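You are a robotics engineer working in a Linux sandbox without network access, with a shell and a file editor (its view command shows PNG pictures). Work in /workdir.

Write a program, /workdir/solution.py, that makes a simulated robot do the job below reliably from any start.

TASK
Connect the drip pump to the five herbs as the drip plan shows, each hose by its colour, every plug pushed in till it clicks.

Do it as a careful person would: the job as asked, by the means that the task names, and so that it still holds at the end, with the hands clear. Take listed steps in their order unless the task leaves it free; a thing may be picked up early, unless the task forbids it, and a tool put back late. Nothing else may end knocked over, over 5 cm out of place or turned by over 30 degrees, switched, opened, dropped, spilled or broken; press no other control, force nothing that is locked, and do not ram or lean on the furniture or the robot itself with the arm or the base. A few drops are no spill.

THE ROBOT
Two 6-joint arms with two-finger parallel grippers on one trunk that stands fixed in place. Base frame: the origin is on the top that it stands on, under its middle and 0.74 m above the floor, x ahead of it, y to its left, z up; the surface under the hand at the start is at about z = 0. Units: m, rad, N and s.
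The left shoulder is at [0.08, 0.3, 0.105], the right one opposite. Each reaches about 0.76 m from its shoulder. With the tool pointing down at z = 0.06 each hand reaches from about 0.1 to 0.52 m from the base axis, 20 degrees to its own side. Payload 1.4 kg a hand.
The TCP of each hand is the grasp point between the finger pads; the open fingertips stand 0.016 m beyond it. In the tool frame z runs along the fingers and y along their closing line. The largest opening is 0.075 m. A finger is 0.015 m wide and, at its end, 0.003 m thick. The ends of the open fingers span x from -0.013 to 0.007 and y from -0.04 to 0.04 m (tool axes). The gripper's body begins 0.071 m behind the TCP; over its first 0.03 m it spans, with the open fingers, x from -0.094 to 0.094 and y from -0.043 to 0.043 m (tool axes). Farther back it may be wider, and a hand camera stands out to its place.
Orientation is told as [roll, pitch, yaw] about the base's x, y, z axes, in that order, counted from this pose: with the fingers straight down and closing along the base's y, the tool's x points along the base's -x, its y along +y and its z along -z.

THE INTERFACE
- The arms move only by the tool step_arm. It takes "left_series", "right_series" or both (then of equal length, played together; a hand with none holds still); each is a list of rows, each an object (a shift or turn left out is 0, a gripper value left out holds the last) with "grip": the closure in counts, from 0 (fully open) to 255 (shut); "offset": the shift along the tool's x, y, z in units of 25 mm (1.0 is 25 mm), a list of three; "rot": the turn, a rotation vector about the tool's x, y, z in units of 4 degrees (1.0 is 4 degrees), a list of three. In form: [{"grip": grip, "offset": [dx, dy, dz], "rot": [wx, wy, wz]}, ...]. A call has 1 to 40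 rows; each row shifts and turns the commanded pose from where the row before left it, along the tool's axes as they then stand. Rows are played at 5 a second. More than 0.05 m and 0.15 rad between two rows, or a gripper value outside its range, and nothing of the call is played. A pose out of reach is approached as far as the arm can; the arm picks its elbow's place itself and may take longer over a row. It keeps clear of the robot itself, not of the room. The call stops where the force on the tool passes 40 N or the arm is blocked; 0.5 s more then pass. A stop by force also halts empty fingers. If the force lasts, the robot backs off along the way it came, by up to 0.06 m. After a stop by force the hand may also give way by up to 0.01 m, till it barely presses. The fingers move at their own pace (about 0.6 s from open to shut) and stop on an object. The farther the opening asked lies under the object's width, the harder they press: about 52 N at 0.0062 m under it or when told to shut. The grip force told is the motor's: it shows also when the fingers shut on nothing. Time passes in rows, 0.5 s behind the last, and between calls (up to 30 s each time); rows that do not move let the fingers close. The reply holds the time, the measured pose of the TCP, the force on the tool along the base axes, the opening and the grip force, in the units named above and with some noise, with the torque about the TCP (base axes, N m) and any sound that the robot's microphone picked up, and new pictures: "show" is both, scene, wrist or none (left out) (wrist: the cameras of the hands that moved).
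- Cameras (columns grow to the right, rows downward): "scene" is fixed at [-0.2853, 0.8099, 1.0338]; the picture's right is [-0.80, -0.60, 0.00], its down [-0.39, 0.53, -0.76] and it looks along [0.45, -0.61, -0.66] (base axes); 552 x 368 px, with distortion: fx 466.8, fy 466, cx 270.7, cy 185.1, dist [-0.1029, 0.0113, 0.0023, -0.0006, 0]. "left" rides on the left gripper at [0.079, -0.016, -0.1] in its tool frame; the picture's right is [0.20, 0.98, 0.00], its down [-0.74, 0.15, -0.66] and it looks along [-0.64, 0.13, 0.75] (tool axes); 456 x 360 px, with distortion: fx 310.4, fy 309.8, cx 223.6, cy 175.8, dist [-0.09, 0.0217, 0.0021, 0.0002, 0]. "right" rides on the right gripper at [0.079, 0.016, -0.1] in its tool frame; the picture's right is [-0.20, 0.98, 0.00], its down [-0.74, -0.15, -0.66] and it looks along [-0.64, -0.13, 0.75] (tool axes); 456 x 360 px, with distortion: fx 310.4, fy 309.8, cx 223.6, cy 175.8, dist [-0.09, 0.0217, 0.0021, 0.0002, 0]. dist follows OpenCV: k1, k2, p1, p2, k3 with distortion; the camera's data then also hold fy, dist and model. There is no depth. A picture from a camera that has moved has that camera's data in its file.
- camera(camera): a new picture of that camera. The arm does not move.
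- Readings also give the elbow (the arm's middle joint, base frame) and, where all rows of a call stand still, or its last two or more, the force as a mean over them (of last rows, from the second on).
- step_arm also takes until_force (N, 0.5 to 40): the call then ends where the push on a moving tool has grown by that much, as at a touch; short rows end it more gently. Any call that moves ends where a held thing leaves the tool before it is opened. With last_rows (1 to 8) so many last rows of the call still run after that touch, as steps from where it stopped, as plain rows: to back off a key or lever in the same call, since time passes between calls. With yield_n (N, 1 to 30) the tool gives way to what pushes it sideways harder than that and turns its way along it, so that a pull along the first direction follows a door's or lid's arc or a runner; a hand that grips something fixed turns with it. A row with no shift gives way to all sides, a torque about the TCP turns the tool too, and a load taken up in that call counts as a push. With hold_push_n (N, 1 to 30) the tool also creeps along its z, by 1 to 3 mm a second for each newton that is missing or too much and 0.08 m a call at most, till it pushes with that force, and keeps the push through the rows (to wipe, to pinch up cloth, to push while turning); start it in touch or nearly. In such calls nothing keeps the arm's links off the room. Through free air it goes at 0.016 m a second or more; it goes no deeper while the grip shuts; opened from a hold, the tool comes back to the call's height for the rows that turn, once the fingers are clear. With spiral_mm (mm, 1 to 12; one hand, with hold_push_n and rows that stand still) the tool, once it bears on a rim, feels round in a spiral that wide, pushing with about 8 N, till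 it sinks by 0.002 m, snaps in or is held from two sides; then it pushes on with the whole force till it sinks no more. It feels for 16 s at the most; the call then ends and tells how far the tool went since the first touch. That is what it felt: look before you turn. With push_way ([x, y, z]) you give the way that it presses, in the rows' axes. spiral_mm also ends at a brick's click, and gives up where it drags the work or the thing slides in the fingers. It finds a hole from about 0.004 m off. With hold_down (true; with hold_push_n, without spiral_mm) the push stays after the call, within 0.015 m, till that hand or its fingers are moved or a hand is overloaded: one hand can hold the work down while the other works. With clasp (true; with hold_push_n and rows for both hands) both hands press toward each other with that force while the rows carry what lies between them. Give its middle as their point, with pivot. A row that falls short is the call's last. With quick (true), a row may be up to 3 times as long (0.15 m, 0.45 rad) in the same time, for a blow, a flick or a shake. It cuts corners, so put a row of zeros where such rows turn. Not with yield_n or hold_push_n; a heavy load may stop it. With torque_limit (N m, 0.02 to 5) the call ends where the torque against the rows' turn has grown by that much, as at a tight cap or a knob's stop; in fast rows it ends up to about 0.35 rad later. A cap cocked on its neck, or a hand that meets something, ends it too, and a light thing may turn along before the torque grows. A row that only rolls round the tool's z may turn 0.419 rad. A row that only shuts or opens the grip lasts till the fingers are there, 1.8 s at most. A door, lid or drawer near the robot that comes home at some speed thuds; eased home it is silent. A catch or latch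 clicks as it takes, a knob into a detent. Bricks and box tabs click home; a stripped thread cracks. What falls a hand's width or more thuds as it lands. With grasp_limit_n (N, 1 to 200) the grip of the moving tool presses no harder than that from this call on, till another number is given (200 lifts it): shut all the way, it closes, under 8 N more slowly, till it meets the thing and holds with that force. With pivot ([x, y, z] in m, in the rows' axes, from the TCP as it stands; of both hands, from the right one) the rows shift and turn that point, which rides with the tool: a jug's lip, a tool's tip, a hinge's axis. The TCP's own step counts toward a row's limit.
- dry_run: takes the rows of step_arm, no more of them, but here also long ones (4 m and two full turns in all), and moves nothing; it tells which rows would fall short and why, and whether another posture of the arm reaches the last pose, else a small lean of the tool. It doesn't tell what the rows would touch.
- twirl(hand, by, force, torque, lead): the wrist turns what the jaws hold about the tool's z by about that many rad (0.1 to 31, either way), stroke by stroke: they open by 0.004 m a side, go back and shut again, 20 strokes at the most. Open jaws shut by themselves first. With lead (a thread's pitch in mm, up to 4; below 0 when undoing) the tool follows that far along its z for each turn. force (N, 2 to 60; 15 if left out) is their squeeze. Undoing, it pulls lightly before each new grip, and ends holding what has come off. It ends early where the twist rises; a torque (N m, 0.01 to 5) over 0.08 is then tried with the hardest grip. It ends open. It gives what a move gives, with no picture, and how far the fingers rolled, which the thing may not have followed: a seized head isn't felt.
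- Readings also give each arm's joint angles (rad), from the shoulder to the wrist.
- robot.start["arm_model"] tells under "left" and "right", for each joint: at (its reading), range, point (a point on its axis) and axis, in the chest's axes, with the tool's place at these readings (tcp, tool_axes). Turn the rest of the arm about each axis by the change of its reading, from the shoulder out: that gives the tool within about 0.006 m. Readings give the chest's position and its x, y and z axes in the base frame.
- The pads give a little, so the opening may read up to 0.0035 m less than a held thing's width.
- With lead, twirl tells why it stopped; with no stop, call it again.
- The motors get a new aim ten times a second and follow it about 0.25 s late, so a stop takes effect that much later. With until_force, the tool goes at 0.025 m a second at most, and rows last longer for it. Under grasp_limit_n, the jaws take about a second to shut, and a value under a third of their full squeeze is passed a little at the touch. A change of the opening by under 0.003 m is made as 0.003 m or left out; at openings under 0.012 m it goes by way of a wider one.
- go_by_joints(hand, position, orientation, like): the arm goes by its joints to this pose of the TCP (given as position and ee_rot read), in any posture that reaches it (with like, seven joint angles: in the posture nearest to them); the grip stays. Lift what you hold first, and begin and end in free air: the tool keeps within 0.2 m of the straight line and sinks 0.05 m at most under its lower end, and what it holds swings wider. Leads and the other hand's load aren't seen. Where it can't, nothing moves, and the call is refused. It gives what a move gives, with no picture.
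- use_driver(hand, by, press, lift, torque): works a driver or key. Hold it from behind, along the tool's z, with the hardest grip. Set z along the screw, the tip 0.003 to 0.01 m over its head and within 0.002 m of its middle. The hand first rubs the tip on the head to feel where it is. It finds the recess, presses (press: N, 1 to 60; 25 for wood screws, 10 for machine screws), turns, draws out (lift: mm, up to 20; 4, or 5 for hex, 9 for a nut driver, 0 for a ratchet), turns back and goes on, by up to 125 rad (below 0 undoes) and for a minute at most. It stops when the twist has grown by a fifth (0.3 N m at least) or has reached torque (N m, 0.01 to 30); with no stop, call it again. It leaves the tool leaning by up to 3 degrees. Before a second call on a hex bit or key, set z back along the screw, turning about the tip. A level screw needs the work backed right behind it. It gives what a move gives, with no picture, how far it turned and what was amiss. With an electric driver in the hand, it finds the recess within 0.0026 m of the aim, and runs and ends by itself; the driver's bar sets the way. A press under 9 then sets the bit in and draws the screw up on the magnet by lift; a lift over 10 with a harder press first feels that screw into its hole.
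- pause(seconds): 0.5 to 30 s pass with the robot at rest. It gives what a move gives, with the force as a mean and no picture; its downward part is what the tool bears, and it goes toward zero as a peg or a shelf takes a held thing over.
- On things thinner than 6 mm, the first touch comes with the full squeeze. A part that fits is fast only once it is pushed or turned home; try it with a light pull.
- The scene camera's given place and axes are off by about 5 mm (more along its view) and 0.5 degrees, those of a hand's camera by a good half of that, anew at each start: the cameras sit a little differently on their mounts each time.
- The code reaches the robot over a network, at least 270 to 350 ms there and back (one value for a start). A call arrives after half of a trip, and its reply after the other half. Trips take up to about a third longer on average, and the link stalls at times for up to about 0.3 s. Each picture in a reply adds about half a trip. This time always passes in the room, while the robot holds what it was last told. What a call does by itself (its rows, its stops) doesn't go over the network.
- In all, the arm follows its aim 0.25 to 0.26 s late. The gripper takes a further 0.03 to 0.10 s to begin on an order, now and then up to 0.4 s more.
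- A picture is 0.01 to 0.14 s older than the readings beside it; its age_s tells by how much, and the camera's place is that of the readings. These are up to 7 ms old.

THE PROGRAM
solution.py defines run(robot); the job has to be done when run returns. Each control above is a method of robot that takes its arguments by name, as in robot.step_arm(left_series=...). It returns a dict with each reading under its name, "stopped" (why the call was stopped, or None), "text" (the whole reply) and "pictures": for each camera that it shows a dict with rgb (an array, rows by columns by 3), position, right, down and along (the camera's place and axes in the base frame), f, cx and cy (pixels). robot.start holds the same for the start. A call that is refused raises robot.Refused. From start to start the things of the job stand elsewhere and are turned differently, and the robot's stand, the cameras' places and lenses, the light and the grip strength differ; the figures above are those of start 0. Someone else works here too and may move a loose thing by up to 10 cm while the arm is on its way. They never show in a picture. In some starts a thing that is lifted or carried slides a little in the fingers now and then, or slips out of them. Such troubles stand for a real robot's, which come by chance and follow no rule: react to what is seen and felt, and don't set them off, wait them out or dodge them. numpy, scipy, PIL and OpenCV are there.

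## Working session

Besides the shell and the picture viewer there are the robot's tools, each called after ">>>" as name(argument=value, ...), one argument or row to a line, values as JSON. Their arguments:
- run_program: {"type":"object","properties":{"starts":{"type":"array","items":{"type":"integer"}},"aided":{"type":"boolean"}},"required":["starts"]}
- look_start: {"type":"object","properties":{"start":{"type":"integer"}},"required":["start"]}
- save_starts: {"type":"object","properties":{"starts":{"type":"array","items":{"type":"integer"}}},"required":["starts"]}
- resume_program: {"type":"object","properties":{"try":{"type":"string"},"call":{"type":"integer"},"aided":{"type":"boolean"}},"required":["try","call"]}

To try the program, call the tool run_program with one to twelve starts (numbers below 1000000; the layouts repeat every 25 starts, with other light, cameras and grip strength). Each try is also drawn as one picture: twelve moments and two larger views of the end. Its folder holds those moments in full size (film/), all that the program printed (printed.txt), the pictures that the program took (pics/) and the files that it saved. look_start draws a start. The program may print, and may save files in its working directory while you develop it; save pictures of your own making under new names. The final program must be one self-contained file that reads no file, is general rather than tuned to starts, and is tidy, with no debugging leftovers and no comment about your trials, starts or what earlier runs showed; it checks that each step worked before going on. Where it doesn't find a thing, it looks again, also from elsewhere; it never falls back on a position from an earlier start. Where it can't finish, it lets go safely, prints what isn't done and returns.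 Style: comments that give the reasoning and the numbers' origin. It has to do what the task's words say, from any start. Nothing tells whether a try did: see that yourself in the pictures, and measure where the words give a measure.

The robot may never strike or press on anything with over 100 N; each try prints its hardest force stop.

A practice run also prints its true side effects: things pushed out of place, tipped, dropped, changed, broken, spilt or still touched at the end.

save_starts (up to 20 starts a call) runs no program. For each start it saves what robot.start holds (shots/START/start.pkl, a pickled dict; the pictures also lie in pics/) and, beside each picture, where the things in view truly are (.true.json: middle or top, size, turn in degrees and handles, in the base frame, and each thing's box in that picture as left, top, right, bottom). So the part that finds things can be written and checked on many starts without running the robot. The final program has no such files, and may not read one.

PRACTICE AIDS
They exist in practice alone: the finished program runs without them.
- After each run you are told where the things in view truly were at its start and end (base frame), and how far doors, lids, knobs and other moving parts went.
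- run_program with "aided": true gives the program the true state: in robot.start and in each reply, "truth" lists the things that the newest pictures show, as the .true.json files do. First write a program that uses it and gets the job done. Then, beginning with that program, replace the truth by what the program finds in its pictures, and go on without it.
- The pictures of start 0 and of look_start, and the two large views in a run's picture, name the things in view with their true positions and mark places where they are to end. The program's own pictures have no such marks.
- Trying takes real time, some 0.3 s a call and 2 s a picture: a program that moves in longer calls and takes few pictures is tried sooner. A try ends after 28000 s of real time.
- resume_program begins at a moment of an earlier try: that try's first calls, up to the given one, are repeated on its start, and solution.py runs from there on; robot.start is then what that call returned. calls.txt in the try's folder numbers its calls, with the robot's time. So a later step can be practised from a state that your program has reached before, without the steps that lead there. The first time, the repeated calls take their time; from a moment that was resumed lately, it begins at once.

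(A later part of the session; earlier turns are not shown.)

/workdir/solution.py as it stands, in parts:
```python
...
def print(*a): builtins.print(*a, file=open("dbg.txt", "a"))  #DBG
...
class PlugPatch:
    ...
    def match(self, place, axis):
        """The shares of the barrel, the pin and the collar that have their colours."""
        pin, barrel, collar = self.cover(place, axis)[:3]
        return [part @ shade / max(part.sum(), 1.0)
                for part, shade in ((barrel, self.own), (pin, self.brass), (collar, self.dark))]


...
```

```bash
cd /workdir && cat src/30_vision.py src/35_plan.py
```

```text
# ---------------------------------------------------------------------------- pictures

class View:
    """A picture with its camera's true pose."""

    def __init__(self, picture, arm=None):
        self.rgb = picture["rgb"]
        self.height, self.width = self.rgb.shape[:2]
        self.matrix = np.array([[picture["f"], 0, picture["cx"]], [0, picture["fy"], picture["cy"]],
                                [0, 0, 1.0]])
        self.focal = picture["f"]
        self.distortion = np.array(picture["dist"], float)
        axes = Rotation.from_matrix(np.array([picture[k] for k in ("right", "down", "along")]).T)
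        self.read = (np.array(picture["position"], float), axes.as_matrix())
        self.place, self.axes = self.read
        self.arm = arm
        self._shades = self._slopes = None
        if arm:
            self.q, self.load, self.opening = arm.q, arm.wrist_load(arm.q), arm.opening
            self.plain_tool = arm.chain(arm.q)[:2]
            self.calibrate(arm.calibration)

    def calibrate(self, calibration):
        """Work out where the hand and its camera truly were."""
        place, axes, _, _ = self.arm.chain(self.q + self.arm.joint_error(self.load, calibration))
        place = place + calibration[6:9]
        change = axes @ self.plain_tool[1].T
        self.tool = (place, axes)
        self.place = place + change @ (self.read[0] - self.plain_tool[0]) + axes @ calibration[9:12]
        self.axes = turn(axes @ calibration[12:15]) @ change @ self.read[1]

    def project(self, points):
        local = (np.atleast_2d(points) - self.place) @ self.axes
        x, y = (local[:, :2] / np.maximum(local[:, 2:], 1e-4)).T
        k1, k2, p1, p2, k3 = self.distortion
        r2 = np.minimum(x * x + y * y, 1.5)     # the lens model only holds within the picture
        radial = 1 + k1 * r2 + k2 * r2 ** 2 + k3 * r2 ** 3
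        x, y = np.clip(x, -5, 5), np.clip(y, -5, 5)
        bent = np.c_[x * radial + 2 * p1 * x * y + p2 * (r2 + 2 * x * x),
                     y * radial + 2 * p2 * x * y + p1 * (r2 + 2 * y * y)]
        return bent * np.diag(self.matrix)[:2] + self.matrix[:2, 2]

    def rays(self, pixels):
        flat = cv2.undistortPoints(np.asarray(pixels, float).reshape(-1, 1, 2), self.matrix,
                                   self.distortion).reshape(-1, 2)
        rays = np.c_[flat, np.ones(len(flat))] @ self.axes.T
        return rays / np.linalg.norm(rays, axis=1, keepdims=True)

    def hit(self, pixels, point, normal=UP):
        """Where the pixels' rays meet a plane; far away for rays that don't."""
        rays = self.rays(pixels)
        length = (point - self.place) @ normal / (rays @ normal + 1e-12)
        return self.place + rays * np.where(length > 0, length, 100.0)[:, None]

    def margin(self, pixels):
        """How far pixels lie inside the picture."""
        return np.minimum(pixels, [self.width - 1, self.height - 1] - pixels).min(axis=-1)

    def table_colour(self):
        """The colour of the bare table between the robot and the racks, if enough of it shows."""
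        rows, columns = np.mgrid[2:self.height:4, 2:self.width:4].reshape(2, -1)
        points = self.hit(np.c_[columns, rows], np.zeros(3))
        on_table = (points[:, 0] > 0.1) & (points[:, 0] < 0.38) & (np.abs(points[:, 1]) < 0.5)
        colours = cv2.blur(self.rgb, (3, 3))[rows, columns][on_table] + 4.0
        colours = colours[(colours.min(axis=1) > 65) & (colours.max(axis=1) < 1.5 * colours.min(axis=1))]
        return np.median(colours, axis=0) if len(colours) > 150 else None

    @property
    def shades(self):
        """For each hose colour, and for "dark", a map from 0 to 1 of how much a pixel is of it."""
        if self._shades is None:
            neutral = self.arm.table_colour if self.arm else self.table_colour()
            pixels = (cv2.GaussianBlur(self.rgb.astype(np.float32), (0, 0), 0.6) + 4) \
                / neutral.astype(np.float32)
            a, b = np.log(pixels[..., 0] / pixels[..., 1]), np.log(pixels[..., 2] / pixels[..., 1])
            value, saturation = pixels.max(axis=2), np.hypot(a, b)
            shades = {"dark": np.clip((0.6 - value) / 0.25, 0, 1)}
            for colour, (ca, cb) in CHROMA.items():
                # A pixel on an edge lies on the line from grey to the colour; wood and pots lie off it.
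                size = np.hypot(ca, cb)
                share, off = (a * ca + b * cb) / size ** 2, np.abs(a * cb - b * ca) / size
                shades[colour] = (np.clip((share - 0.2) / 0.5, 0, 1)
                                  * np.clip((0.17 + 0.12 * share - off) / 0.08, 0, 1)
                                  * np.clip((value - 0.15) / 0.1, 0, 1))
            # White is told from the table by being 1.5 times as bright as the table around it.
            grey = pixels.mean(axis=2)
            table = np.where((saturation < 0.15) & (grey > 0.55), grey, 1.0)[::4, ::4]
            table = cv2.medianBlur(np.clip(table * 100, 0, 255).astype(np.uint8), 27) / 100
            table = cv2.resize(table, (self.width, self.height))
            shades["white"] = (np.clip((grey / table - 1.05) / 0.25, 0, 1)
                               * np.clip((0.25 - saturation) / 0.1, 0, 1))
            self._shades = shades
        return self._shades

    def slopes(self, points, tangents):
        """At points of an outline, for each pose tried: how steeply each colour's logarithm changes
        per pixel across the outline (toward its right in the picture) and along it."""
        if self._slopes is None:
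            image = cv2.GaussianBlur(np.log(self.rgb.astype(np.float32) + 25), (0, 0), 0.9)
            self._slopes = [cv2.Sobel(image, cv2.CV_32F, *order, scale=1 / 8) for order in ((1, 0), (0, 1))]
        pixels = self.project(points.reshape(-1, 3)).reshape(points.shape[:2] + (2,))
        # The outline's direction hardly differs between the poses tried, so one set serves all.
        way = self.project(points[0] + 0.0005 * tangents) - pixels[0]
        way /= np.linalg.norm(way, axis=1, keepdims=True) + 1e-9
        right, down = (cv2.remap(slope, pixels.astype(np.float32), None, cv2.INTER_LINEAR)
                       for slope in self._slopes)
        return down * way[:, :1] - right * way[:, 1:], right * way[:, :1] + down * way[:, 1:]


def best_of(score, size, count=1500):
    """The vector that scores best under a unit normal prior cut off at 3, and its score. Edges give
    many narrow peaks, so this draws samples and narrows down on the best (cross-entropy search)."""
    random = np.random.default_rng(0)
    mean, covariance = np.zeros(size), np.eye(size)
    samples = np.zeros((0, size))
    for draw in (4 * count, count, count, count, count, count // 2, count // 2, count // 2):
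        samples = np.vstack([samples, np.clip(random.multivariate_normal(mean, covariance, draw), -3, 3)])
        scores = score(samples)
        order = np.argsort(0.004 * np.square(samples).sum(axis=1) - scores)[:max(draw // 60, 20)]
        samples = samples[order]
        mean, covariance = samples[:10].mean(axis=0), 1.5 * np.cov(samples.T) + 1e-5 * np.eye(size)
    return samples[0], scores[order[0]]


def find_fingertips(view):
    """Pixels of the open fingers' two tips, where they stand out against a bright ground."""
    value = cv2.GaussianBlur(view.rgb.max(axis=2).astype(np.float32), (0, 0), 0.6)
    tips = []
    for column, row in view.project(view.tool[0] + FINGERTIPS @ view.tool[1].T).round().astype(int):
        patch = cv2.resize(value[row - 16:row + 24, column - 24:column + 24], None, fx=4, fy=4)
        dark, bright = np.percentile(patch, [5, 75])
        _, labels = cv2.connectedComponents((patch < (dark + bright) / 2).astype(np.uint8))
        finger = np.bincount(labels[-1], minlength=2)[1:].argmax() + 1
        rows, columns = np.nonzero(labels == finger)
        if bright < 1.4 * dark or len(rows) < 400 or rows.min() == 0:
            return None
        end = rows < rows.min() + 12
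        tips.append((np.array([columns[end].mean(), rows[end].mean()]) + 0.5) / 4 - 0.5
                    + [column - 24, row - 16])
    return np.array(tips)


# What find_fingertips marks, in the tool frame: just inside each finger's rear corner.
FINGERTIPS = np.array([[0.006, -0.0388, 0.0152], [0.006, 0.0388, 0.0152]])


def find_rings(view):
    """Pixels of the sockets' middles: bright ellipses with a dark hole in the middle."""
    grey = cv2.GaussianBlur(view.rgb.astype(np.float32).mean(axis=2), (0, 0), 0.6)
    groups = []
    for level in (45, 55, 70, 85, 105, 130, 160):       # the rings are metal and vary in brightness
        contours, tree = cv2.findContours((grey > level).astype(np.uint8), cv2.RETR_CCOMP,
                                          cv2.CHAIN_APPROX_NONE)
        for contour, (_, _, hole, parent) in zip(contours, tree[0] if contours else []):
            if parent >= 0 or hole < 0 or not 15 <= len(contour) <= 200:
                continue
            middle, (short, long), _ = cv2.fitEllipse(contour)
            if (short > 0.4 * long
                    and abs(cv2.contourArea(contour) / (np.pi * short * long / 4) - 1) < 0.06
                    and np.linalg.norm(contours[hole].reshape(-1, 2).mean(axis=0) - middle) < 0.1 * long):
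                same = [g for g in groups if np.linalg.norm(np.subtract(g[0], middle)) < 3]
                if same:
                    same[0].append(middle)
                else:
                    groups.append([middle])
    return np.array([np.median(g, axis=0) for g in groups]).reshape(-1, 2)


class Plug:
    """A plug's colour, the middle of its barrel and the way that its pin points."""

    def __init__(self, colour, place, axis):
        self.colour, self.place, self.axis = colour, place, axis

    @property
    def yaw(self):
        return np.arctan2(self.axis[1], self.axis[0])

    @property
    def pitch(self):
        return np.arcsin(self.axis[2])

    @property
    def aloft(self):
        """Whether it lies on other hoses or is held up by its own, which keeps the bends it is given."""
        return self.place[2] > 0.014 or abs(self.pitch) > 0.25

    def shifted(self, shift):
        return Plug(self.colour, self.place + shift, self.axis)


class PlugPatch:
    """The pixels around a plug in one view, to be compared with the plug's silhouette."""

    def __init__(self, view, colour, place):
        self.view, self.colour = view, colour
        self.pixel = np.linalg.norm(place - view.place) / view.focal       # its size at the plug
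        column, row = view.project(place)[0].round().astype(int)
        reach = int(0.039 / self.pixel) + 2
        step = max(1, reach // 24)
        rows, columns = np.mgrid[row - reach:row + reach + 1:step,
                                 column - reach:column + reach + 1:step].reshape(2, -1)
        inside = view.margin(np.c_[columns, rows]) >= 0
        rows, columns = rows[inside], columns[inside]
        self.rays = view.rays(np.c_[columns, rows]) if len(rows) else np.zeros((0, 3))
        seen = {name: shade[rows, columns] for name, shade in view.shades.items()}
        self.own, self.brass, self.dark = seen[colour], seen["yellow"], seen["dark"]
        # Fingers and other hoses may hide the plug, so their pixels tell little.
        hiding = [shade for name, shade in seen.items() if name not in (colour, "yellow")]
        self.weight = 1 - 0.8 * np.max(hiding, axis=0)

    def cover(self, place, axis, blur=0.5):
        """How much of each pixel is taken by the pin, the barrel, the collar, the hose's end and the
        empty space ahead of the pin."""
        offset = self.view.place - place
        cosine = self.rays @ axis
        sine = np.sqrt(np.maximum(1 - cosine ** 2, 1e-6))
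        across = np.abs(self.rays @ np.cross(offset, axis)) / sine
        along = (offset @ axis - cosine * (self.rays @ offset)) / sine

        def cylinder(start, end, radius, bevel):
            cap = np.sqrt(np.maximum((radius - bevel) ** 2 - across ** 2, 0)) * np.abs(cosine)
            side = across - radius + bevel
            ends = np.maximum((start + bevel) * sine - along, along - (end - bevel) * sine) - cap
            outside = (np.hypot(np.maximum(side, 0), np.maximum(ends, 0))
                       + np.minimum(np.maximum(side, ends), 0) - bevel)
            return 1 / (1 + np.exp(np.clip(outside / (blur * self.pixel), -30, 30)))

        parts = [cylinder(BARREL_HALF, PIN_END, PIN_R, 0.002),
                 cylinder(-BARREL_HALF, BARREL_HALF, BARREL_R, 0.002),
                 cylinder(-COLLAR_END, -BARREL_HALF, COLLAR_R, 0.0005),
                 cylinder(-COLLAR_END - 0.006, -COLLAR_END, HOSE_R, 0.0005)]
        free = 1.0
        for i in range(4) if offset @ axis > 0 else range(3, -1, -1):     # nearer parts hide the rest
            parts[i], free = parts[i] * free, free * (1 - parts[i])
        return *parts, free * cylinder(PIN_END + 0.004, PIN_END + 0.016, BARREL_R, 0.004)

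    def misfit(self, place, axis, blur=0.5):
        pin, barrel, collar, hose, ahead = self.cover(place, axis, blur)
        if self.colour == "yellow":     # pin and hose look alike, but only the hose runs on
            return np.r_[self.weight * (pin + barrel + hose - self.own), 1.5 * ahead * self.own,
                         0.7 * collar * (1 - self.dark)]
        return np.r_[self.weight * (barrel + hose - self.own), self.weight * (pin - self.brass),
                     0.7 * collar * (1 - self.dark)]

    def match(self, place, axis):
        """The shares of the barrel, the pin and the collar that have their colours."""
        pin, barrel, collar = self.cover(place, axis)[:3]
        return [part @ shade / max(part.sum(), 1.0)
                for part, shade in ((barrel, self.own), (pin, self.brass), (collar, self.dark))]


def find_plugs(view, colour, panel):
    """The plugs of one colour that lie on the table in this view."""
    # A barrel is where the colour is 16 mm wide; the hose is only 6 mm.
    width = cv2.distanceTransform((view.shades[colour] > 0.4).astype(np.uint8), cv2.DIST_L2, 5)
    smooth = cv2.GaussianBlur(width, (0, 0), 1.0)
    rows, columns = np.nonzero((smooth >= cv2.dilate(smooth, np.ones((5, 5)))) & (width > 1.5))
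    if not len(rows):
        return []
    places = view.hit(np.c_[columns, rows], BARREL_R * UP)
    sizes = width[rows, columns] * ((places - view.place) @ view.axes[:, 2]) / view.focal / BARREL_R
    likely = ((sizes > 0.6) & (sizes < 1.6) & (panel.gap(places) > -0.015) & (places[:, 0] > -0.05)
              & (np.abs(places[:, 1]) < 0.7))
    plugs, tried = [], []
    for i in sorted(np.flatnonzero(likely), key=lambda i: -sizes[i]):
        if any(np.linalg.norm(places[i] - p) < 0.012 for p in tried):
            continue
        tried.append(places[i])
        patch = PlugPatch(view, colour, places[i])
        yaw = min(np.radians(np.arange(0, 360, 20)),
                  key=lambda y: np.square(patch.misfit(places[i], heading(y), 1.0)).sum())
        fits = [least_squares(lambda v: patch.misfit(np.r_[v[:2], BARREL_R], heading(v[2])),
                              [*places[i][:2], y], x_scale=[0.002, 0.002, 0.1], max_nfev=12, ftol=1e-3)
                for y in (yaw, yaw + np.pi)]
        best = min(fits, key=lambda fit: fit.cost).x
        plug = Plug(colour, np.r_[best[:2], BARREL_R], heading(best[2]))
        plug.barrel, plug.pin, plug.collar = patch.match(plug.place, plug.axis)
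        plug.view, plug.pixel = view, view.project(plug.place)[0]
        plug.whole = view.margin(view.project(
            plug.place + np.outer([PIN_END, -COLLAR_END], plug.axis))).min() > 0
        plug.range = np.linalg.norm(plug.place - view.place)
        if plug.barrel > 0.5 and max(plug.pin, plug.collar) > 0.2 \
                and all(np.linalg.norm(plug.place - p.place) > 0.015 for p in plugs):
            plugs.append(plug)
    return plugs


def locate_plug(views, guess):
    """The pose of a plug that may be off the table, from its silhouettes in several views, of which
    near ones count more. The first view shows it in line with the guess."""
    sight = views[0].place - guess.place
    places = guess.place + np.outer((np.arange(BARREL_R, 0.1, 0.002) - guess.place[2]) / sight[2], sight)
    # On that line the barrel is where the other views have most of its colour.
    place = places[np.argmax(sum(
        cv2.remap(cv2.GaussianBlur(view.shades[guess.colour], (0, 0), 0.006 * view.focal / 0.28),
                  view.project(places)[None].astype(np.float32), None, cv2.INTER_LINEAR) for view in views[1:]))]
    patches = [PlugPatch(view, guess.colour, place) for view in views]

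    def misfit(pose, blur=0.5):
        return np.concatenate([patch.misfit(pose[:3], heading(*pose[3:]), blur) * 0.001 / patch.pixel
                               for patch in patches])

    starts = [np.r_[place, np.radians([yaw, pitch])] for yaw in range(0, 360, 30) for pitch in (-60, -20, 20, 60)]
    pose = min((least_squares(misfit, start, x_scale=[0.002] * 3 + [0.1] * 2, max_nfev=15, ftol=1e-3)
                for start in sorted(starts, key=lambda start: np.square(misfit(start, 1.0)).sum())[:5]),
               key=lambda fit: fit.cost).x
    plug = Plug(guess.colour, pose[:3], heading(*pose[3:]))
    plug.view, plug.views = views[0], views
    plug.shares = [patch.match(plug.place, plug.axis)[0] for patch in patches]
    return plug


def find_hose(view, colour, panel):
    """Short straight stretches of one hose on the table, as if they were plugs. The crowding of each
    is the area in square centimetres that other hoses and plugs take within the fingers' reach."""
    def on_table(shade):
        rows, columns = np.nonzero(shade > 0.4)
        points = view.hit(np.c_[columns, rows], HOSE_R * UP) if len(rows) else np.zeros((0, 3))
        return points[(panel.gap(points) > 0) & (np.linalg.norm(points - view.place, axis=1) < 0.45)]

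    points = on_table(view.shades[colour])
    others = on_table(np.max([view.shades[other] for other in COLOURS if other != colour], axis=0))
    stretches = []
    for seed in points[::5]:
        if all(np.linalg.norm(seed - other.place) > 0.01 for other in stretches):
            near = points[np.linalg.norm(points - seed, axis=1) < 0.016]
            if len(near) > 30:
                spreads, directions = np.linalg.eigh(np.cov(near.T))
                # It is 6 by 32 mm; the seam between a red and a green hose is a thinner yellow line.
                if 0.001 ** 2 < spreads[1] < 0.0028 ** 2 and spreads[2] > 0.008 ** 2:
                    stretch = Plug(colour, near.mean(axis=0), directions[:, 2])
                    stretch.crowding = 1.9 * np.sum(np.linalg.norm(others - stretch.place, axis=1) < 0.022) / len(near)
                    stretches.append(stretch)
    return stretches


def plug_outline(slope, held):
    """The edges that a plug shows from behind, where slope is the tangent of the angle between the
    line of sight and its axis. For each point: distance along the plug, radius, angle round it
    (0 faces the camera), whether it lies on the eight-sided barrel, and whether it runs lengthwise."""
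    def arc(first, last, count):
        return np.radians(np.linspace(first, last, count))

    # The collar is a black cone.
    points = [(-BARREL_HALF, 0.0047, a, 0, 0) for a in arc(-105, 105, 17)]
    points += [(-COLLAR_END, HOSE_R, a, 0, 0) for a in arc(-90, 90, 11)]
    if held:                            # the glossy barrel mirrors the fingers; only its rear is clear
        return np.array(points + [(-0.0122, BARREL_R, a, 1, 0) for a in arc(0, 348, 30)]).T
    # The barrel's ends are bevelled; a steep view has the bevel's inner edge as its outline.
    points += [(*((0.0138, 0.0064) if slope * np.cos(a) > 0.72 else (0.0115, BARREL_R)), a, 1, 0)
               for a in arc(-75, 75, 15)]
    points += [(*((-0.014, 0.0064) if slope * np.cos(a) < -0.89 else (-0.0122, BARREL_R)), a * side, 1, 0)
               for a in arc(100, 145 if slope < 0.6 else 125, 7) for side in (1, -1)]
    points += [(along, BARREL_R, a, 1, 1) for along in np.linspace(-0.009, 0.009, 6) for a in arc(-90, 90, 2)]
    if slope > 0.75:                    # the pin shows over the barrel
        points += [(PIN_END - 0.001, 0.0022, a, 0, 0) for a in arc(-70, 70, 9)]
        points += [(along, 0.0027, a, 0, 1) for along in (0.022, 0.0235) for a in arc(-90, 90, 2)]
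    return np.array(points).T


def fit_plug(view, guess, spread, held=False):
    """A plug's pose from a close view from behind, by its edges, as the hand's shadow spoils its
    colour. spread is how far it may be from the guess: along, across, up, in yaw and in pitch.
    The result's quality is 0.45 to 0.7 for a plug in clear view and under 0.3 for none."""
    frame = turn(guess.yaw * UP) @ turn([0, -guess.pitch, 0])
    sight = guess.place - view.place
    sideways = np.cross(sight, guess.axis)
    along, radius, angle, barrel, lengthwise = plug_outline(
        np.linalg.norm(sideways) / max(sight @ guess.axis, 1e-3), held)
    sideways /= np.linalg.norm(sideways)
    outward = np.outer(np.cos(angle), np.cross(sideways, guess.axis)) + np.outer(np.sin(angle), sideways)
    tangents = np.where(lengthwise[:, None], guess.axis, np.cross(guess.axis, outward))
    around = np.arctan2(outward @ frame[:, 2], outward @ frame[:, 1])

    def poses(samples):
        change = samples[:, :5] * spread
        return guess.place + change[:, :3] @ frame.T, heading(change[:, 3], change[:, 4]).T @ frame.T

    def score(samples):
        places, axes = poses(samples)
        # The sixth value rolls the barrel's eight flats.
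        off_flat = (around + np.pi / 8 + 0.25 * samples[:, 5:]) % (np.pi / 4) - np.pi / 8
        eight = np.where(lengthwise, np.cos(np.pi / 8 - np.abs(off_flat)), np.cos(np.pi / 8) / np.cos(off_flat))
        square = outward - (axes @ outward.T)[..., None] * axes[:, None]
        points = (places[:, None] + axes[:, None] * along[:, None]
                  + square * (radius * np.where(barrel, eight, 1))[..., None])
        across, parallel = (np.linalg.norm(slope, axis=2) for slope in view.slopes(points, tangents))
        edge = np.maximum(across - parallel, 0)
        return (edge / (edge + 0.08)).mean(axis=1)

    best, quality = best_of(score, 6)
    places, axes = poses(best[None])
    plug = Plug(guess.colour, places[0], axes[0])
    plug.quality = quality
    return plug


def fit_sockets(view, panel, sockets, spread):
    """How far these sockets lie from where they are expected, by their rings' outer (8.5 mm) and
    inner (3.5 mm) edges, and the share of those edges found. spread: inward, leftward, upward."""
    angle = np.radians(np.r_[np.arange(0, 360, 12), np.arange(0, 360, 30)])
    radius = np.r_[[0.0085] * 30, [0.0035] * 12]
    radial = np.outer(np.cos(angle), panel.left) + np.outer(np.sin(angle), UP)
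    outline = (sockets[:, None] + radial * radius[:, None]).reshape(-1, 3)
    # Both edges are followed with the bright metal on the right.
    tangents = np.tile(np.cross(panel.inward, radial) * np.where(radius > 0.005, 1, -1)[:, None], (len(sockets), 1))
    frame = np.array([panel.inward, panel.left, UP])

    def score(samples):
        points = outline + (samples * spread @ frame)[:, None]
        across, lengthwise = (s.mean(axis=2) for s in view.slopes(points, tangents))
        edge = np.maximum(across - np.abs(lengthwise), 0)
        return (edge / (edge + 0.08)).mean(axis=1) * len(sockets)

    best, quality = best_of(score, 3, count=400)
    return best * spread @ frame, quality


def read_plan(view, panel):
    """{colour: (outlet, pot)} as indices of SOCKETS, or None if the plan doesn't show clearly.

    The plan draws the pump as a dark bar with five outlets and, below it, the racks as two brown
    bars with three pots each, all in their real order. Each line starts and ends upright."""
    # Square-on picture of the board, 1 mm a pixel; its exact distance only changes the scale.
    left, height = np.meshgrid(np.arange(0.38, -0.38, -0.001), np.arange(0.46, 0.14, -0.001))
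    points = ((panel.middle + 0.12 * panel.inward) * [1, 1, 0]
              + left[..., None] * panel.left + height[..., None] * UP)
    pixels = view.project(points.reshape(-1, 3)).reshape(*left.shape, 2).astype(np.float32)
    image = cv2.remap(view.rgb, pixels, None, cv2.INTER_LINEAR).astype(np.float32) + 4
    shown = view.margin(pixels) >= 0
    middle = image[120:230, 260:500][shown[120:230, 260:500]]
    if len(middle) < 5000:
        return None
    image /= np.percentile(middle, 70, axis=0)          # the paper becomes 1, 1, 1
    chroma, value = np.log(image[..., ::2] / image[..., 1:2]), image.mean(axis=2)

    def bars(mask, width, lettering):
        """Boxes (left, top, width, height) of the level bars of about this width, from the left."""
        mask = cv2.morphologyEx((mask & shown).astype(np.uint8), cv2.MORPH_CLOSE, np.ones(lettering))
        mask = cv2.morphologyEx(mask, cv2.MORPH_OPEN, np.ones((15, 71)))
        return sorted(tuple(box[:4]) for box in cv2.connectedComponentsWithStats(mask)[2][1:]
                      if 0.9 < box[2] / width < 1.1 and box[3] < 60)

    pump = bars((value < 0.45) & (chroma[..., 0] < 0.1), 261, (1, 31))
    racks = bars((value < 0.55) & (chroma[..., 0] > 0.2), 127, (17, 17))
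    if len(pump) != 1 or len(racks) != 2:
        return None

    def line_at(column, row):
        patch = np.s_[int(row) - 2:int(row) + 3, int(column) - 8:int(column) + 9]
        across, brightness = chroma[patch].mean(axis=0), value[patch].mean(axis=0)
        strongest = across[np.linalg.norm(across, axis=1).argmax()]
        if np.linalg.norm(strongest) > 0.25:
            return max(CHROMA, key=lambda c: strongest @ CHROMA[c] / np.linalg.norm(CHROMA[c]))
        return "white" if brightness.min() < 0.88 * brightness.max() else None     # by its outline

    x, y, width, height = pump[0]
    tops = [line_at(x + (k + 0.5) * width / 5, y + height + 9) for k in range(5)]
    ends = [line_at(x + (k + 0.5) * width / 3, y - 10) for x, y, width, _ in racks for k in range(3)]
    print("plan", pump, racks, tops, ends)  #DBG
    if any(tops.count(colour) != 1 or ends.count(colour) != 1 for colour in COLOURS):
        return None
    return {colour: (tops.index(colour), len(OUTLETS) + ends.index(colour)) for colour in COLOURS}
```

```bash
cd /workdir && cat > final.sh <<'EOF'
#!/bin/bash
cd /workdir
cat src/[1-9]*.py | grep -v '#DBG' | cat -s > tmp/final_raw.py
cat src/[1-9]*.py | grep -v '#DBG' > solution.py
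python3 -c "import ast;ast.parse(open('/workdir/solution.py').read())" && wc -l solution.py
EOF
chmod +x final.sh && ./final.sh && sed -n 1,262p solution.py
```

```text
Traceback (most recent call last):
  File "<string>", line 1, in <module>
    import ast;ast.parse(open('/workdir/solution.py').read())
               ~~~~~~~~~^^^^^^^^^^^^^^^^^^^^^^^^^^^^^^^^^^^^^
IndentationError: unexpected indent
```

```bash
cd /workdir && cat > dev/lint.py <<'EOF'
import ast, re, sys, builtins, collections
src=open('/workdir/solution.py').read()
tree=ast.parse(src)
# unused locals
for fn in ast.walk(tree):
    if isinstance(fn,(ast.FunctionDef,)):
        st=set(); ld=set()
        for n in ast.walk(fn):
            if isinstance(n,ast.Name):
                (st if isinstance(n.ctx,ast.Store) else ld).add(n.id)
        args={a.arg for a in fn.args.args+fn.args.kwonlyargs}
        for v in (st|args)-ld-{'_','self'}:
            print('unused local',fn.name,v)
# unused globals / methods / attributes
loads=collections.Counter(); attrs_ld=collections.Counter(); attrs_st=collections.Counter()
for n in ast.walk(tree):
    if isinstance(n,ast.Name) and isinstance(n.ctx,ast.Load): loads[n.id]+=1
    if isinstance(n,ast.Attribute):
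        (attrs_ld if isinstance(n.ctx,ast.Load) else attrs_st)[n.attr]+=1
defined=set()
for n in tree.body:
    if isinstance(n,(ast.FunctionDef,ast.ClassDef)): defined.add(n.name)
    if isinstance(n,ast.Assign):
        for t in n.targets:
            for m in ast.walk(t):
                if isinstance(m,ast.Name): defined.add(m.id)
    if isinstance(n,(ast.Import,ast.ImportFrom)):
        for a in n.names: defined.add((a.asname or a.name).split('.')[0])
    if isinstance(n,ast.ClassDef):
        for m in n.body:
            if isinstance(m,ast.FunctionDef) and not m.name.startswith('__') and not attrs_ld[m.name]:
                print('unused method',n.name,m.name)
for d in defined:
    if not loads[d] and d!='run': print('unused global',d)
for a in attrs_st:
    if not attrs_ld[a]: print('unused attr',a)
allst={n.id for n in ast.walk(tree) if isinstance(n,ast.Name) and isinstance(n.ctx,ast.Store)}
allst|={n.arg for n in ast.walk(tree) if isinstance(n,ast.arg)}|{n.name for n in ast.walk(tree) if isinstance(n,(ast.FunctionDef,ast.ExceptHandler))}
for l in loads:
    if l not in defined and l not in allst and not hasattr(builtins,l): print('undefined',l)
lines=src.split('\n')
for i,l in enumerate(lines):
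    if len(l)>120: print('long',i+1,len(l))
    if re.match(r'(def|class) ',l) and not (lines[i-1]=='' and (lines[i-2]=='' or lines[i-2].startswith('# ---'))): print('spacing',i+1,l)
    if l=='' and i>2 and lines[i-1]=='' and lines[i-2]=='': print('3 blanks',i+1)
    if re.search(r'truth|trial|debug|DBG|open\(|pickle|earlier run|\bstarts?\b.*#|#.*\bstarts?\b',l): print('word',i+1,l.strip())
EOF
python3 dev/lint.py
```

```text
Traceback (most recent call last):
  File "/workdir/dev/lint.py", line 3, in <module>
    tree=ast.parse(src)
IndentationError: unexpected indent
```

```bash
cd /workdir && cat src/80_job.py | sed -n 1,330p
```

```text
# ---------------------------------------------------------------------------- the job

# Left-hand poses (x, y, z, yaw and tilt in degrees), mirrored for the right hand, that show the
# table and the sockets with every joint in several positions. The first three have open fingers.
SURVEY = [(0.20, 0.20, 0.12, -50, 6), (0.20, 0.30, 0.10, -30, 0), (0.22, 0.36, 0.08, 17, 0),
          (0.20, 0.30, 0.15, 10, 15), (0.32, 0.30, 0.08, 0, 40), (0.26, 0.20, 0.13, -35, 15),
          (0.17, 0.12, 0.19, -65, 20), (0.26, -0.04, 0.08, -60, 38), (0.26, 0.00, 0.14, -5, 20),
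          (0.32, 0.04, 0.08, 0, 40), (0.22, 0.04, 0.14, 45, 12), (0.27, 0.27, 0.10, 55, 30)]
# Places to look at when a plug isn't where it was expected; each view covers about 0.3 m.
SEARCH = [np.array([x, y, 0.0]) for x in (0.33, 0.18) for y in (-0.48, -0.24, 0.0, 0.24, 0.48)]
# How far the hand may lean sideways to get at a plug, in degrees: readily, and if it has to.
EASY_ROLLS, HARD_ROLLS = [0, 12], [22, 30]

# A plug takes one step if all goes well, and some four if it has to be drawn out and handed over.
STEPS, ROUNDS = 10, 3
# The whole job takes some 1300 s. What has not worked in about four times that long is left undone.
PATIENCE = 5000


class Job:
    def __init__(self, robot):
        self.rig = Rig(robot)
        self.hands = [Hand(self.rig, arm) for arm in self.rig.arms]
        self.plan = {}
        self.expected = {}      # for each socket of the plan: where its plug was last seen or taken
        self.missed = 0         # how often in a row the plug at hand could not be taken
        self.unwound = 0        # how often its hose has been drawn from under another
        self.fumbled = []       # where the fingers failed to get hold of a hose
        # The sockets whose plugs ...
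        self.clicked = set()    # have clicked
        self.awkward = set()    # have given trouble
        self.handed = set()     # have been laid down to be taken anew
        self.stubborn = set()   # have withstood the hardest push
        self.strained = set()   # may have been pulled at since they clicked

    @property
    def panel(self):
        return self.rig.panel

    # ------------------------------------------------------------------ looking

    def tour(self, arm, lift):
        """The survey's pictures of one arm, taken that much higher."""
        views = []
        self.rig.tag = "survey"  #DBG
        for i, (x, y, z, yaw, tilt) in enumerate(SURVEY):
            q, _ = arm.reach(np.array([x, y * arm.side, z + lift]),
                             hand_axes(np.radians(yaw) * arm.side, np.radians(tilt)))
            with tolerating("Leaving out a picture"):
                views.append(self.rig.travel(arm, q, 0.07, grip=OPEN if i < 3 else SHUT, rest=2, look=True))
        colours = [colour for colour in map(View.table_colour, views) if colour is not None]
        if len(views) < len(SURVEY) - 3 or not colours:
            raise Trouble(f"the {arm.name} hand's camera has seen too little")
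        arm.table_colour = np.median(colours, axis=0)
        return views

    def survey(self):
        """Calibrate both arms and find the panel; returns the plugs seen."""
        rig = self.rig
        for arm in rig.arms:            # the hands start over the racks, close to the plan's board
            with tolerating("Drawing back all the same"):
                rig.slide(arm, np.array([0.27, 0.28 * arm.side, 0.16]), hand_axes(0, np.radians(12)), rest=2)
            rig.reset_aim(arm)
        for lift in (0.0, 0.015, 0.03):
            with tolerating("Looking round again"):
                for arm in rig.arms:
                    arm.calibration = Arm.PRIOR.copy()
                adjustment = Adjustment(rig.arms, [view for arm in rig.arms for view in self.tour(arm, lift)],
                                        rig.panel)
                errors = adjustment.run()
                print("fit", np.round(errors, 2), adjustment.panel.middle, adjustment.panel.yaw)  #DBG
                if max(errors) > 0.7:   # twice what the marks' grain leaves
                    raise Trouble("the pictures do not agree")
                rig.panel = adjustment.panel
                return adjustment.plugs
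        raise Trouble("the arms could not be calibrated")

    def read_plan(self):
        self.rig.tag = "plan"  #DBG
        for tilt, aside in ((59, 0.18), (56, 0.18), (62, 0.18), (59, 0.12)):
            for arm in sorted(self.rig.arms, key=lambda arm: arm.parked):
                # From up here the whole plan fits between the fingertips and the picture's edge.
                place = np.array([0.2, self.panel.middle[1] + aside * arm.side, 0.38])
                q, _ = arm.reach(place, hand_axes(-2.4 * aside * arm.side, np.radians(tilt)))
                with tolerating("Looking at the plan from elsewhere"):
                    plan = read_plan(self.rig.travel(arm, q, grip=SHUT, rest=2, look=True), self.panel)
                    if plan:
                        return plan
        raise Trouble("the drip plan could not be read")

    def views_of(self, place):
        """Pictures of a place from above, each from another side."""
        rig = self.rig
        # In the tool's frame the place is to lie 0.3 m from the camera, just short of the open fingertips.
        # Next to an arm's foot it takes a slanting view by the other arm, if need be from farther off.
        for tilt, ahead in ((10, [-0.043, 0, 0.16]), (35, [-0.043, 0, 0.16]), (35, [-0.099, 0, 0.28])):
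            for arm, swing in itertools.product(sorted(rig.arms, key=lambda arm: arm.parked), (0, 0.9, -0.9)):
                axes = hand_axes(0.6 * arm.bearing(place) + swing * arm.side, np.radians(tilt))
                q, miss = arm.reach(place * [1, 1, 0] - axes @ ahead, axes)
                # From over its own shoulder, or fully stretched, an arm has no good way on.
                easy = arm.true_pose(q)[0][0] > 0.09 and q[2] > 0.45
                if miss < 0.02 and easy and rig.clearance(arm, q, 0.075)[0] > 0.02:
                    rig.tag = "find"  #DBG
                    rig.park(rig.other(arm))
                    path = rig.route(arm, q)
                    if path:
                        yield rig.follow(arm, path, grip=OPEN, rest=1, look=True)

    def loose_plugs(self, view, index):
        """The plugs on the table that may be the one for this socket, the likeliest first."""
        colour, other = self.hose_of(index)
        plugs = [plug for plug in find_plugs(view, colour, self.panel) if self.panel.gap(plug.place) > 0]
        if other in self.panel.seated:      # seen from above, a seated plug seems to lie on the table
            seated = self.panel.socket(other) - np.outer([0.005, 0.025], self.panel.inward)
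            width = 2 * BARREL_R * view.focal / np.linalg.norm(seated[0] - view.place)
            plugs = [plug for plug in plugs if np.linalg.norm(plug.place - seated[1]) < HOSE_LENGTH + 0.07
                     and np.linalg.norm(view.project(seated) - plug.pixel, axis=1).min() > width]
        else:                           # of two loose ends, each points to its own socket's side
            side = np.sign(SOCKETS[index] - SOCKETS[other]) * self.panel.left
            plugs = [plug for plug in plugs if np.linalg.norm(plug.place - self.expected[index])
                     < np.linalg.norm(plug.place - self.expected[other]) + 0.3 * plug.axis @ side]
        return sorted(plugs, key=lambda plug: np.linalg.norm(plug.place - self.expected[index])
                      + 0.1 * (3 - plug.barrel - plug.pin - plug.collar))

    def find(self, index):
        """The loose plug for a socket, as it lies now; None if it isn't on the open table."""
        colour, other = self.hose_of(index)
        expected, views = self.expected[index], []

        def sightings(place, count):
            for view in itertools.islice(self.views_of(place), count):
                views.append(view)
                yield from self.loose_plugs(view, index)[:1]

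        def clarity(plug):
            """Above 0 if both of its ends show, and from near enough to tell which is which."""
            return min(plug.pin, plug.collar) - (0.2 if plug.whole and plug.range < 0.38 else 1.2)

        places = sorted(SEARCH, key=lambda place: np.linalg.norm(place - expected))
        for place, count in [(expected, 3)] + [(place, 1) for place in places]:
            plug = next(sightings(place, count), None)
            if plug and clarity(plug) < 0:
                self.expected[index] = plug.place
                seen = [plug] if clarity(plug) >= -0.2 else []      # from afar it may be something else
                for again in sightings(plug.place, 3):
                    seen.append(again)
                    if clarity(again) > 0:
                        break
                print("   unclear", np.round([clarity(p) for p in [plug] + seen], 2), [round(np.degrees(p.yaw)) for p in seen])  #DBG
                plug = max(seen, key=clarity, default=None)
            self.expected[index] = plug.place if plug else expected
            if plug:
                print("  found", show(plug), "match %.2f %.2f %.2f" % (plug.barrel, plug.pin, plug.collar), "moved %.0f" % (1000 * np.linalg.norm(plug.place - expected)))  #DBG
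                return self.triangulate(plug) if index in self.awkward else plug
        # It is hidden or off the table, beyond the last of its hose that shows.
        stretches = [stretch.place for view in views for stretch in find_hose(view, colour, self.panel)]
        spans = [np.linalg.norm(place - self.expected[other]) for place in stretches]
        self.expected[index] = max(((span, place) for span, place in zip(spans, stretches) if 0.1 < span < HOSE_LENGTH),
                                   key=lambda item: item[0], default=(0, expected))[1]
        print("  not found; hose ends at", np.round(self.expected[index] * 1000), len(stretches))  #DBG
        return None

    def triangulate(self, plug):
        """One view misplaces a plug that doesn't lie on the table, so look from two more sides."""
        views = (view for view in self.views_of(plug.place) if np.linalg.norm(view.place - plug.view.place) > 0.08)
        views = [plug.view, *itertools.islice(views, 2)]
        if len(views) > 1:
            found = locate_plug(views, plug)
            print("  located", show(found), np.round(found.shares, 2), self.hands[0].truth(None, found))  #DBG
            if found.aloft and sorted(found.shares)[-2] > 0.55:
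                return found
        return plug

    # ------------------------------------------------------------------ planning

    def hose_of(self, index):
        """The colour that belongs in a socket, and the socket of that hose's other end."""
        return next((colour, sum(ends) - index) for colour, ends in self.plan.items() if index in ends)

    def servers(self, index):
        """The hands that can push a plug into this socket, the one that is at work first."""
        return sorted((hand for hand in self.hands if hand.serves(index)), key=lambda hand: hand.arm.parked)

    def grasps(self, plug, hands, tilts, rolls, **options):
        """Hands and grasps that can take a plug, in the order of these rolls (degrees) and tilts.
        Next to the panel or to an arm's foot the hand has to lean away."""
        for roll in np.radians([way * roll for roll in rolls for way in ((1, -1) if roll else (1,))]):
            for tilt in tilts:
                grasp = Grasp.planned(tilt, roll, **options)
                for hand in sorted(hands, key=lambda hand: hand.arm.parked):
                    if hand.can_get_to(grasp, plug):
                        yield hand, grasp

    def choose(self, plug, index, setbacks):
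        """A hand and grasp for a plug, a spot to take it to, if any, and whether that hand goes on
        to the socket. For that it has to reach the socket and take the plug from behind."""
        servers = self.servers(index)
        others = [hand for hand in self.hands if hand not in servers]
        if plug.pitch > np.radians(45):
            # Its hose lets a rearing plug yield by 25 degrees, so the heading can partly suit the arm.
            suits = heading(np.mean([hand.arm.bearing(plug.place) for hand in servers or others]))
            aside = np.cross(UP, plug.axis + 0.4 * suits)
            plug.axis = np.cross(np.cross(aside, plug.axis), aside)
            plug.axis /= np.linalg.norm(plug.axis)
        if setbacks % 2 == 0 and not plug.aloft:        # after a setback the other way gets its turn
            for hand, grasp in self.grasps(plug, servers, [TILT], [0]):
                return hand, grasp, None, True
        fallback = None
        for rolls in (EASY_ROLLS, HARD_ROLLS):
            for hands, reverse in ((servers, False), (others, False), (servers, True), (others, True)):
                onward = hands is servers and not reverse
                tilts = np.array([STEEP, STEEP / 3, TILT])
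                if plug.aloft:          # as far as the hand can, it follows the plug's pitch
                    tilts = [*np.clip(tilts + (-plug.pitch if reverse else plug.pitch), 0, FLATTEST), TILT, STEEP]
                # Pressing flat pushes the plug further up between the fingers, so that needs room.
                ways = self.grasps(plug, hands, dict.fromkeys(tilts), rolls, reverse=reverse,
                                   depth=0.003 if onward and not plug.aloft else 0.0055)
                for hand, grasp in itertools.islice(ways, 1):
                    spot = (self.pressing_spot(hand, grasp, plug) if onward
                            else self.handover_spot(hand, grasp, plug, index, servers))
                    if spot:
                        return hand, grasp, spot, onward
                    fallback = fallback or (hand, grasp)
        if fallback:                    # at least nearer to the socket, and turned toward it
            nearer = Plug(plug.colour, self.panel.socket(index) - 0.17 * self.panel.inward, self.panel.inward)
            hand, grasp = fallback
            return hand, grasp, self.resting_spot(hand, grasp.laid_down(plug), nearer), False
        return None

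    def lies_open(self, plug):
        """Whether some hand can readily take a plug."""
        return any(hand.posture(Grasp.planned(tilt, way * np.radians(roll), reverse), plug) is not None
                   for roll in EASY_ROLLS for way in (1, -1) for tilt in (STEEP, STEEP / 3, TILT)
                   for reverse in (False, True) for hand in self.hands)

    def would_wind(self, plug, index):
        """Whether a plug's hose runs under a connected one that the plug would be carried back over."""
        end, bend = self.expected[self.hose_of(index)[1]], plug.place - 0.08 * plug.axis
        hose = np.r_[np.linspace(plug.place, bend, 5), np.linspace(bend, end, 20)[:7]]
        for socket in self.panel.loops_round(hose):
            beyond, *others = ([plug.place, end, self.panel.socket(index)] - self.panel.socket(socket)) @ self.panel.left
            if abs(beyond) > 0.02 and all(beyond * other < 0 for other in others):
                return True
        return False

    def spots(self, colour, near, yaw, view=None):
        """Places and headings on the open table, within the tether's reach. First come those nearest
        to a place and to yaw(places), and on which a view shows no other hose."""
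        places = np.array([(x, y, BARREL_R) for x in np.arange(0.18, 0.35, 0.015)
                           for y in np.arange(-0.48, 0.49, 0.015)])
        # Within 0.17 m of its foot an arm is folded so far that it meets itself and its calibration is poor.
        feet = np.min([np.linalg.norm(places[:, :2] - arm.points[0, :2], axis=1) for arm in self.rig.arms], axis=0)
        places = places[self.rig.within_tether(places, 0.05) & (feet > 0.17)]
        yaws = np.radians(np.arange(-135, 136, 15))
        # A turn by 0.1 rad counts like a shift by 0.01 m, and a hose in the way like 0.2 m.
        cost = (np.linalg.norm(places - near, axis=1)[:, None]
                + 0.1 * np.abs(wrap(yaws - np.reshape(yaw(places), (-1, 1)))))
        if view and len(places):
            taken = np.max([shade for name, shade in view.shades.items() if name != colour], axis=0)
            taken = cv2.GaussianBlur(taken, (0, 0), 0.01 * view.focal / 0.28)
            for along in (-0.018, 0, 0.018):
                points = places[:, None] + along * heading(yaws, 0 * yaws).T
                pixels = view.project(points.reshape(-1, 3)).reshape(*cost.shape, 2).astype(np.float32)
                cost += 0.4 * cv2.remap(taken, pixels, None, cv2.INTER_LINEAR, borderValue=0.15)
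        tried = []
        for i, k in zip(*np.unravel_index(np.argsort(cost, axis=None), cost.shape)):
            if not any(k == j and np.linalg.norm(places[i] - place) < 0.04 for place, j in tried):
                tried.append((places[i], k))
                yield Plug(colour, places[i], heading(yaws[k]))

    def pressing_spot(self, hand, grasp, plug):
        """Where a hand can press a plug flat, with the wrist well inside its range."""
        steps = flattening(-np.inf if plug.aloft else grasp.tilt)
        return next((spot for spot in self.spots(plug.colour, plug.place, lambda _: plug.yaw, plug.view)
                     if hand.twist(spot.place, spot.yaw) < np.radians(60)
                     and all(hand.posture(step, spot, 0.02) is not None for step in steps)), None)

    def handover_spot(self, hand, grasp, plug, index, servers):
        """Where a hand can leave a plug for one that seats it. Once let go, the plug turns to point
        away from the hose's other end, give or take the 25 degrees left here of the wrist's 110."""
        end, socket = self.expected[self.hose_of(index)[1]], self.panel.socket(index)
        # Pushed far back along itself, the hose would kink.
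        span = min(np.linalg.norm(plug.place - end), np.linalg.norm(socket - end)) - 0.08

        def away(places):
            return np.arctan2(*(places - end).T[1::-1])

        # If it has been let go before, it shows by how much a kink in the hose changes that.
        for kink in [plug.yaw - away(plug.place)] * (index in self.handed) + [0.0]:
            for spot in self.spots(plug.colour, socket - 0.17 * self.panel.inward, away, plug.view):
                sprung = Plug(plug.colour, spot.place, heading(away(spot.place) + kink))
                takers = [server for server in servers if server.twist(spot.place, sprung.yaw) < np.radians(85)]
                if (takers and abs(wrap(spot.yaw - away(spot.place))) < np.radians(50)
                        and np.linalg.norm(spot.place - end) > span
                        and hand.posture(grasp.laid_down(plug), spot, 0.015) is not None
                        and any(taker.posture(Grasp.planned(STEEP), sprung, 0.015) is not None for taker in takers)):
                    return spot
        return None

    def resting_spot(self, hand, grasp, plug):
        """The spot nearest to a place and heading where a hand can lay down what it holds."""
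        for spot in self.spots(plug.colour, plug.place, lambda _: plug.yaw):
            if hand.posture(grasp, spot, 0.02) is not None:
                return spot
        raise Trouble(f"there is no room to lay the {plug.colour} hose down")

    # ------------------------------------------------------------------ doing

    def tether(self, index):
        """Keep the hand within the hose's length of its other end, if that is plugged in."""
        other = self.hose_of(index)[1]
        anchor = self.panel.socket(other) - 0.04 * self.panel.inward
        self.rig.tether = (anchor, HOSE_LENGTH + 0.02) if other in self.panel.seated else None

    def moved(self, index, place):
        """Note that a plug was taken to this place, drawing its hose's other end after it."""
        other = self.hose_of(index)[1]
        self.expected[index] = place
        span = self.expected[other] - place
        if other not in self.panel.seated:
            self.expected[other] = place + span * min(1.0, 0.42 / np.linalg.norm(span))

    def tug(self, index, plug):
        """Draw a plug that can't be taken, or isn't on the table, into the open by its hose."""
        colour, other = self.hose_of(index)
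        end = plug.place if plug else self.expected[index]

        def drawback(stretch):
            """How much farther off a stretch may lie that has no hose beside or round it, and is untried."""
            return (0.15 * stretch.crowding + 0.3 * bool(self.panel.loops_round(stretch.place[None], 0.02))
```

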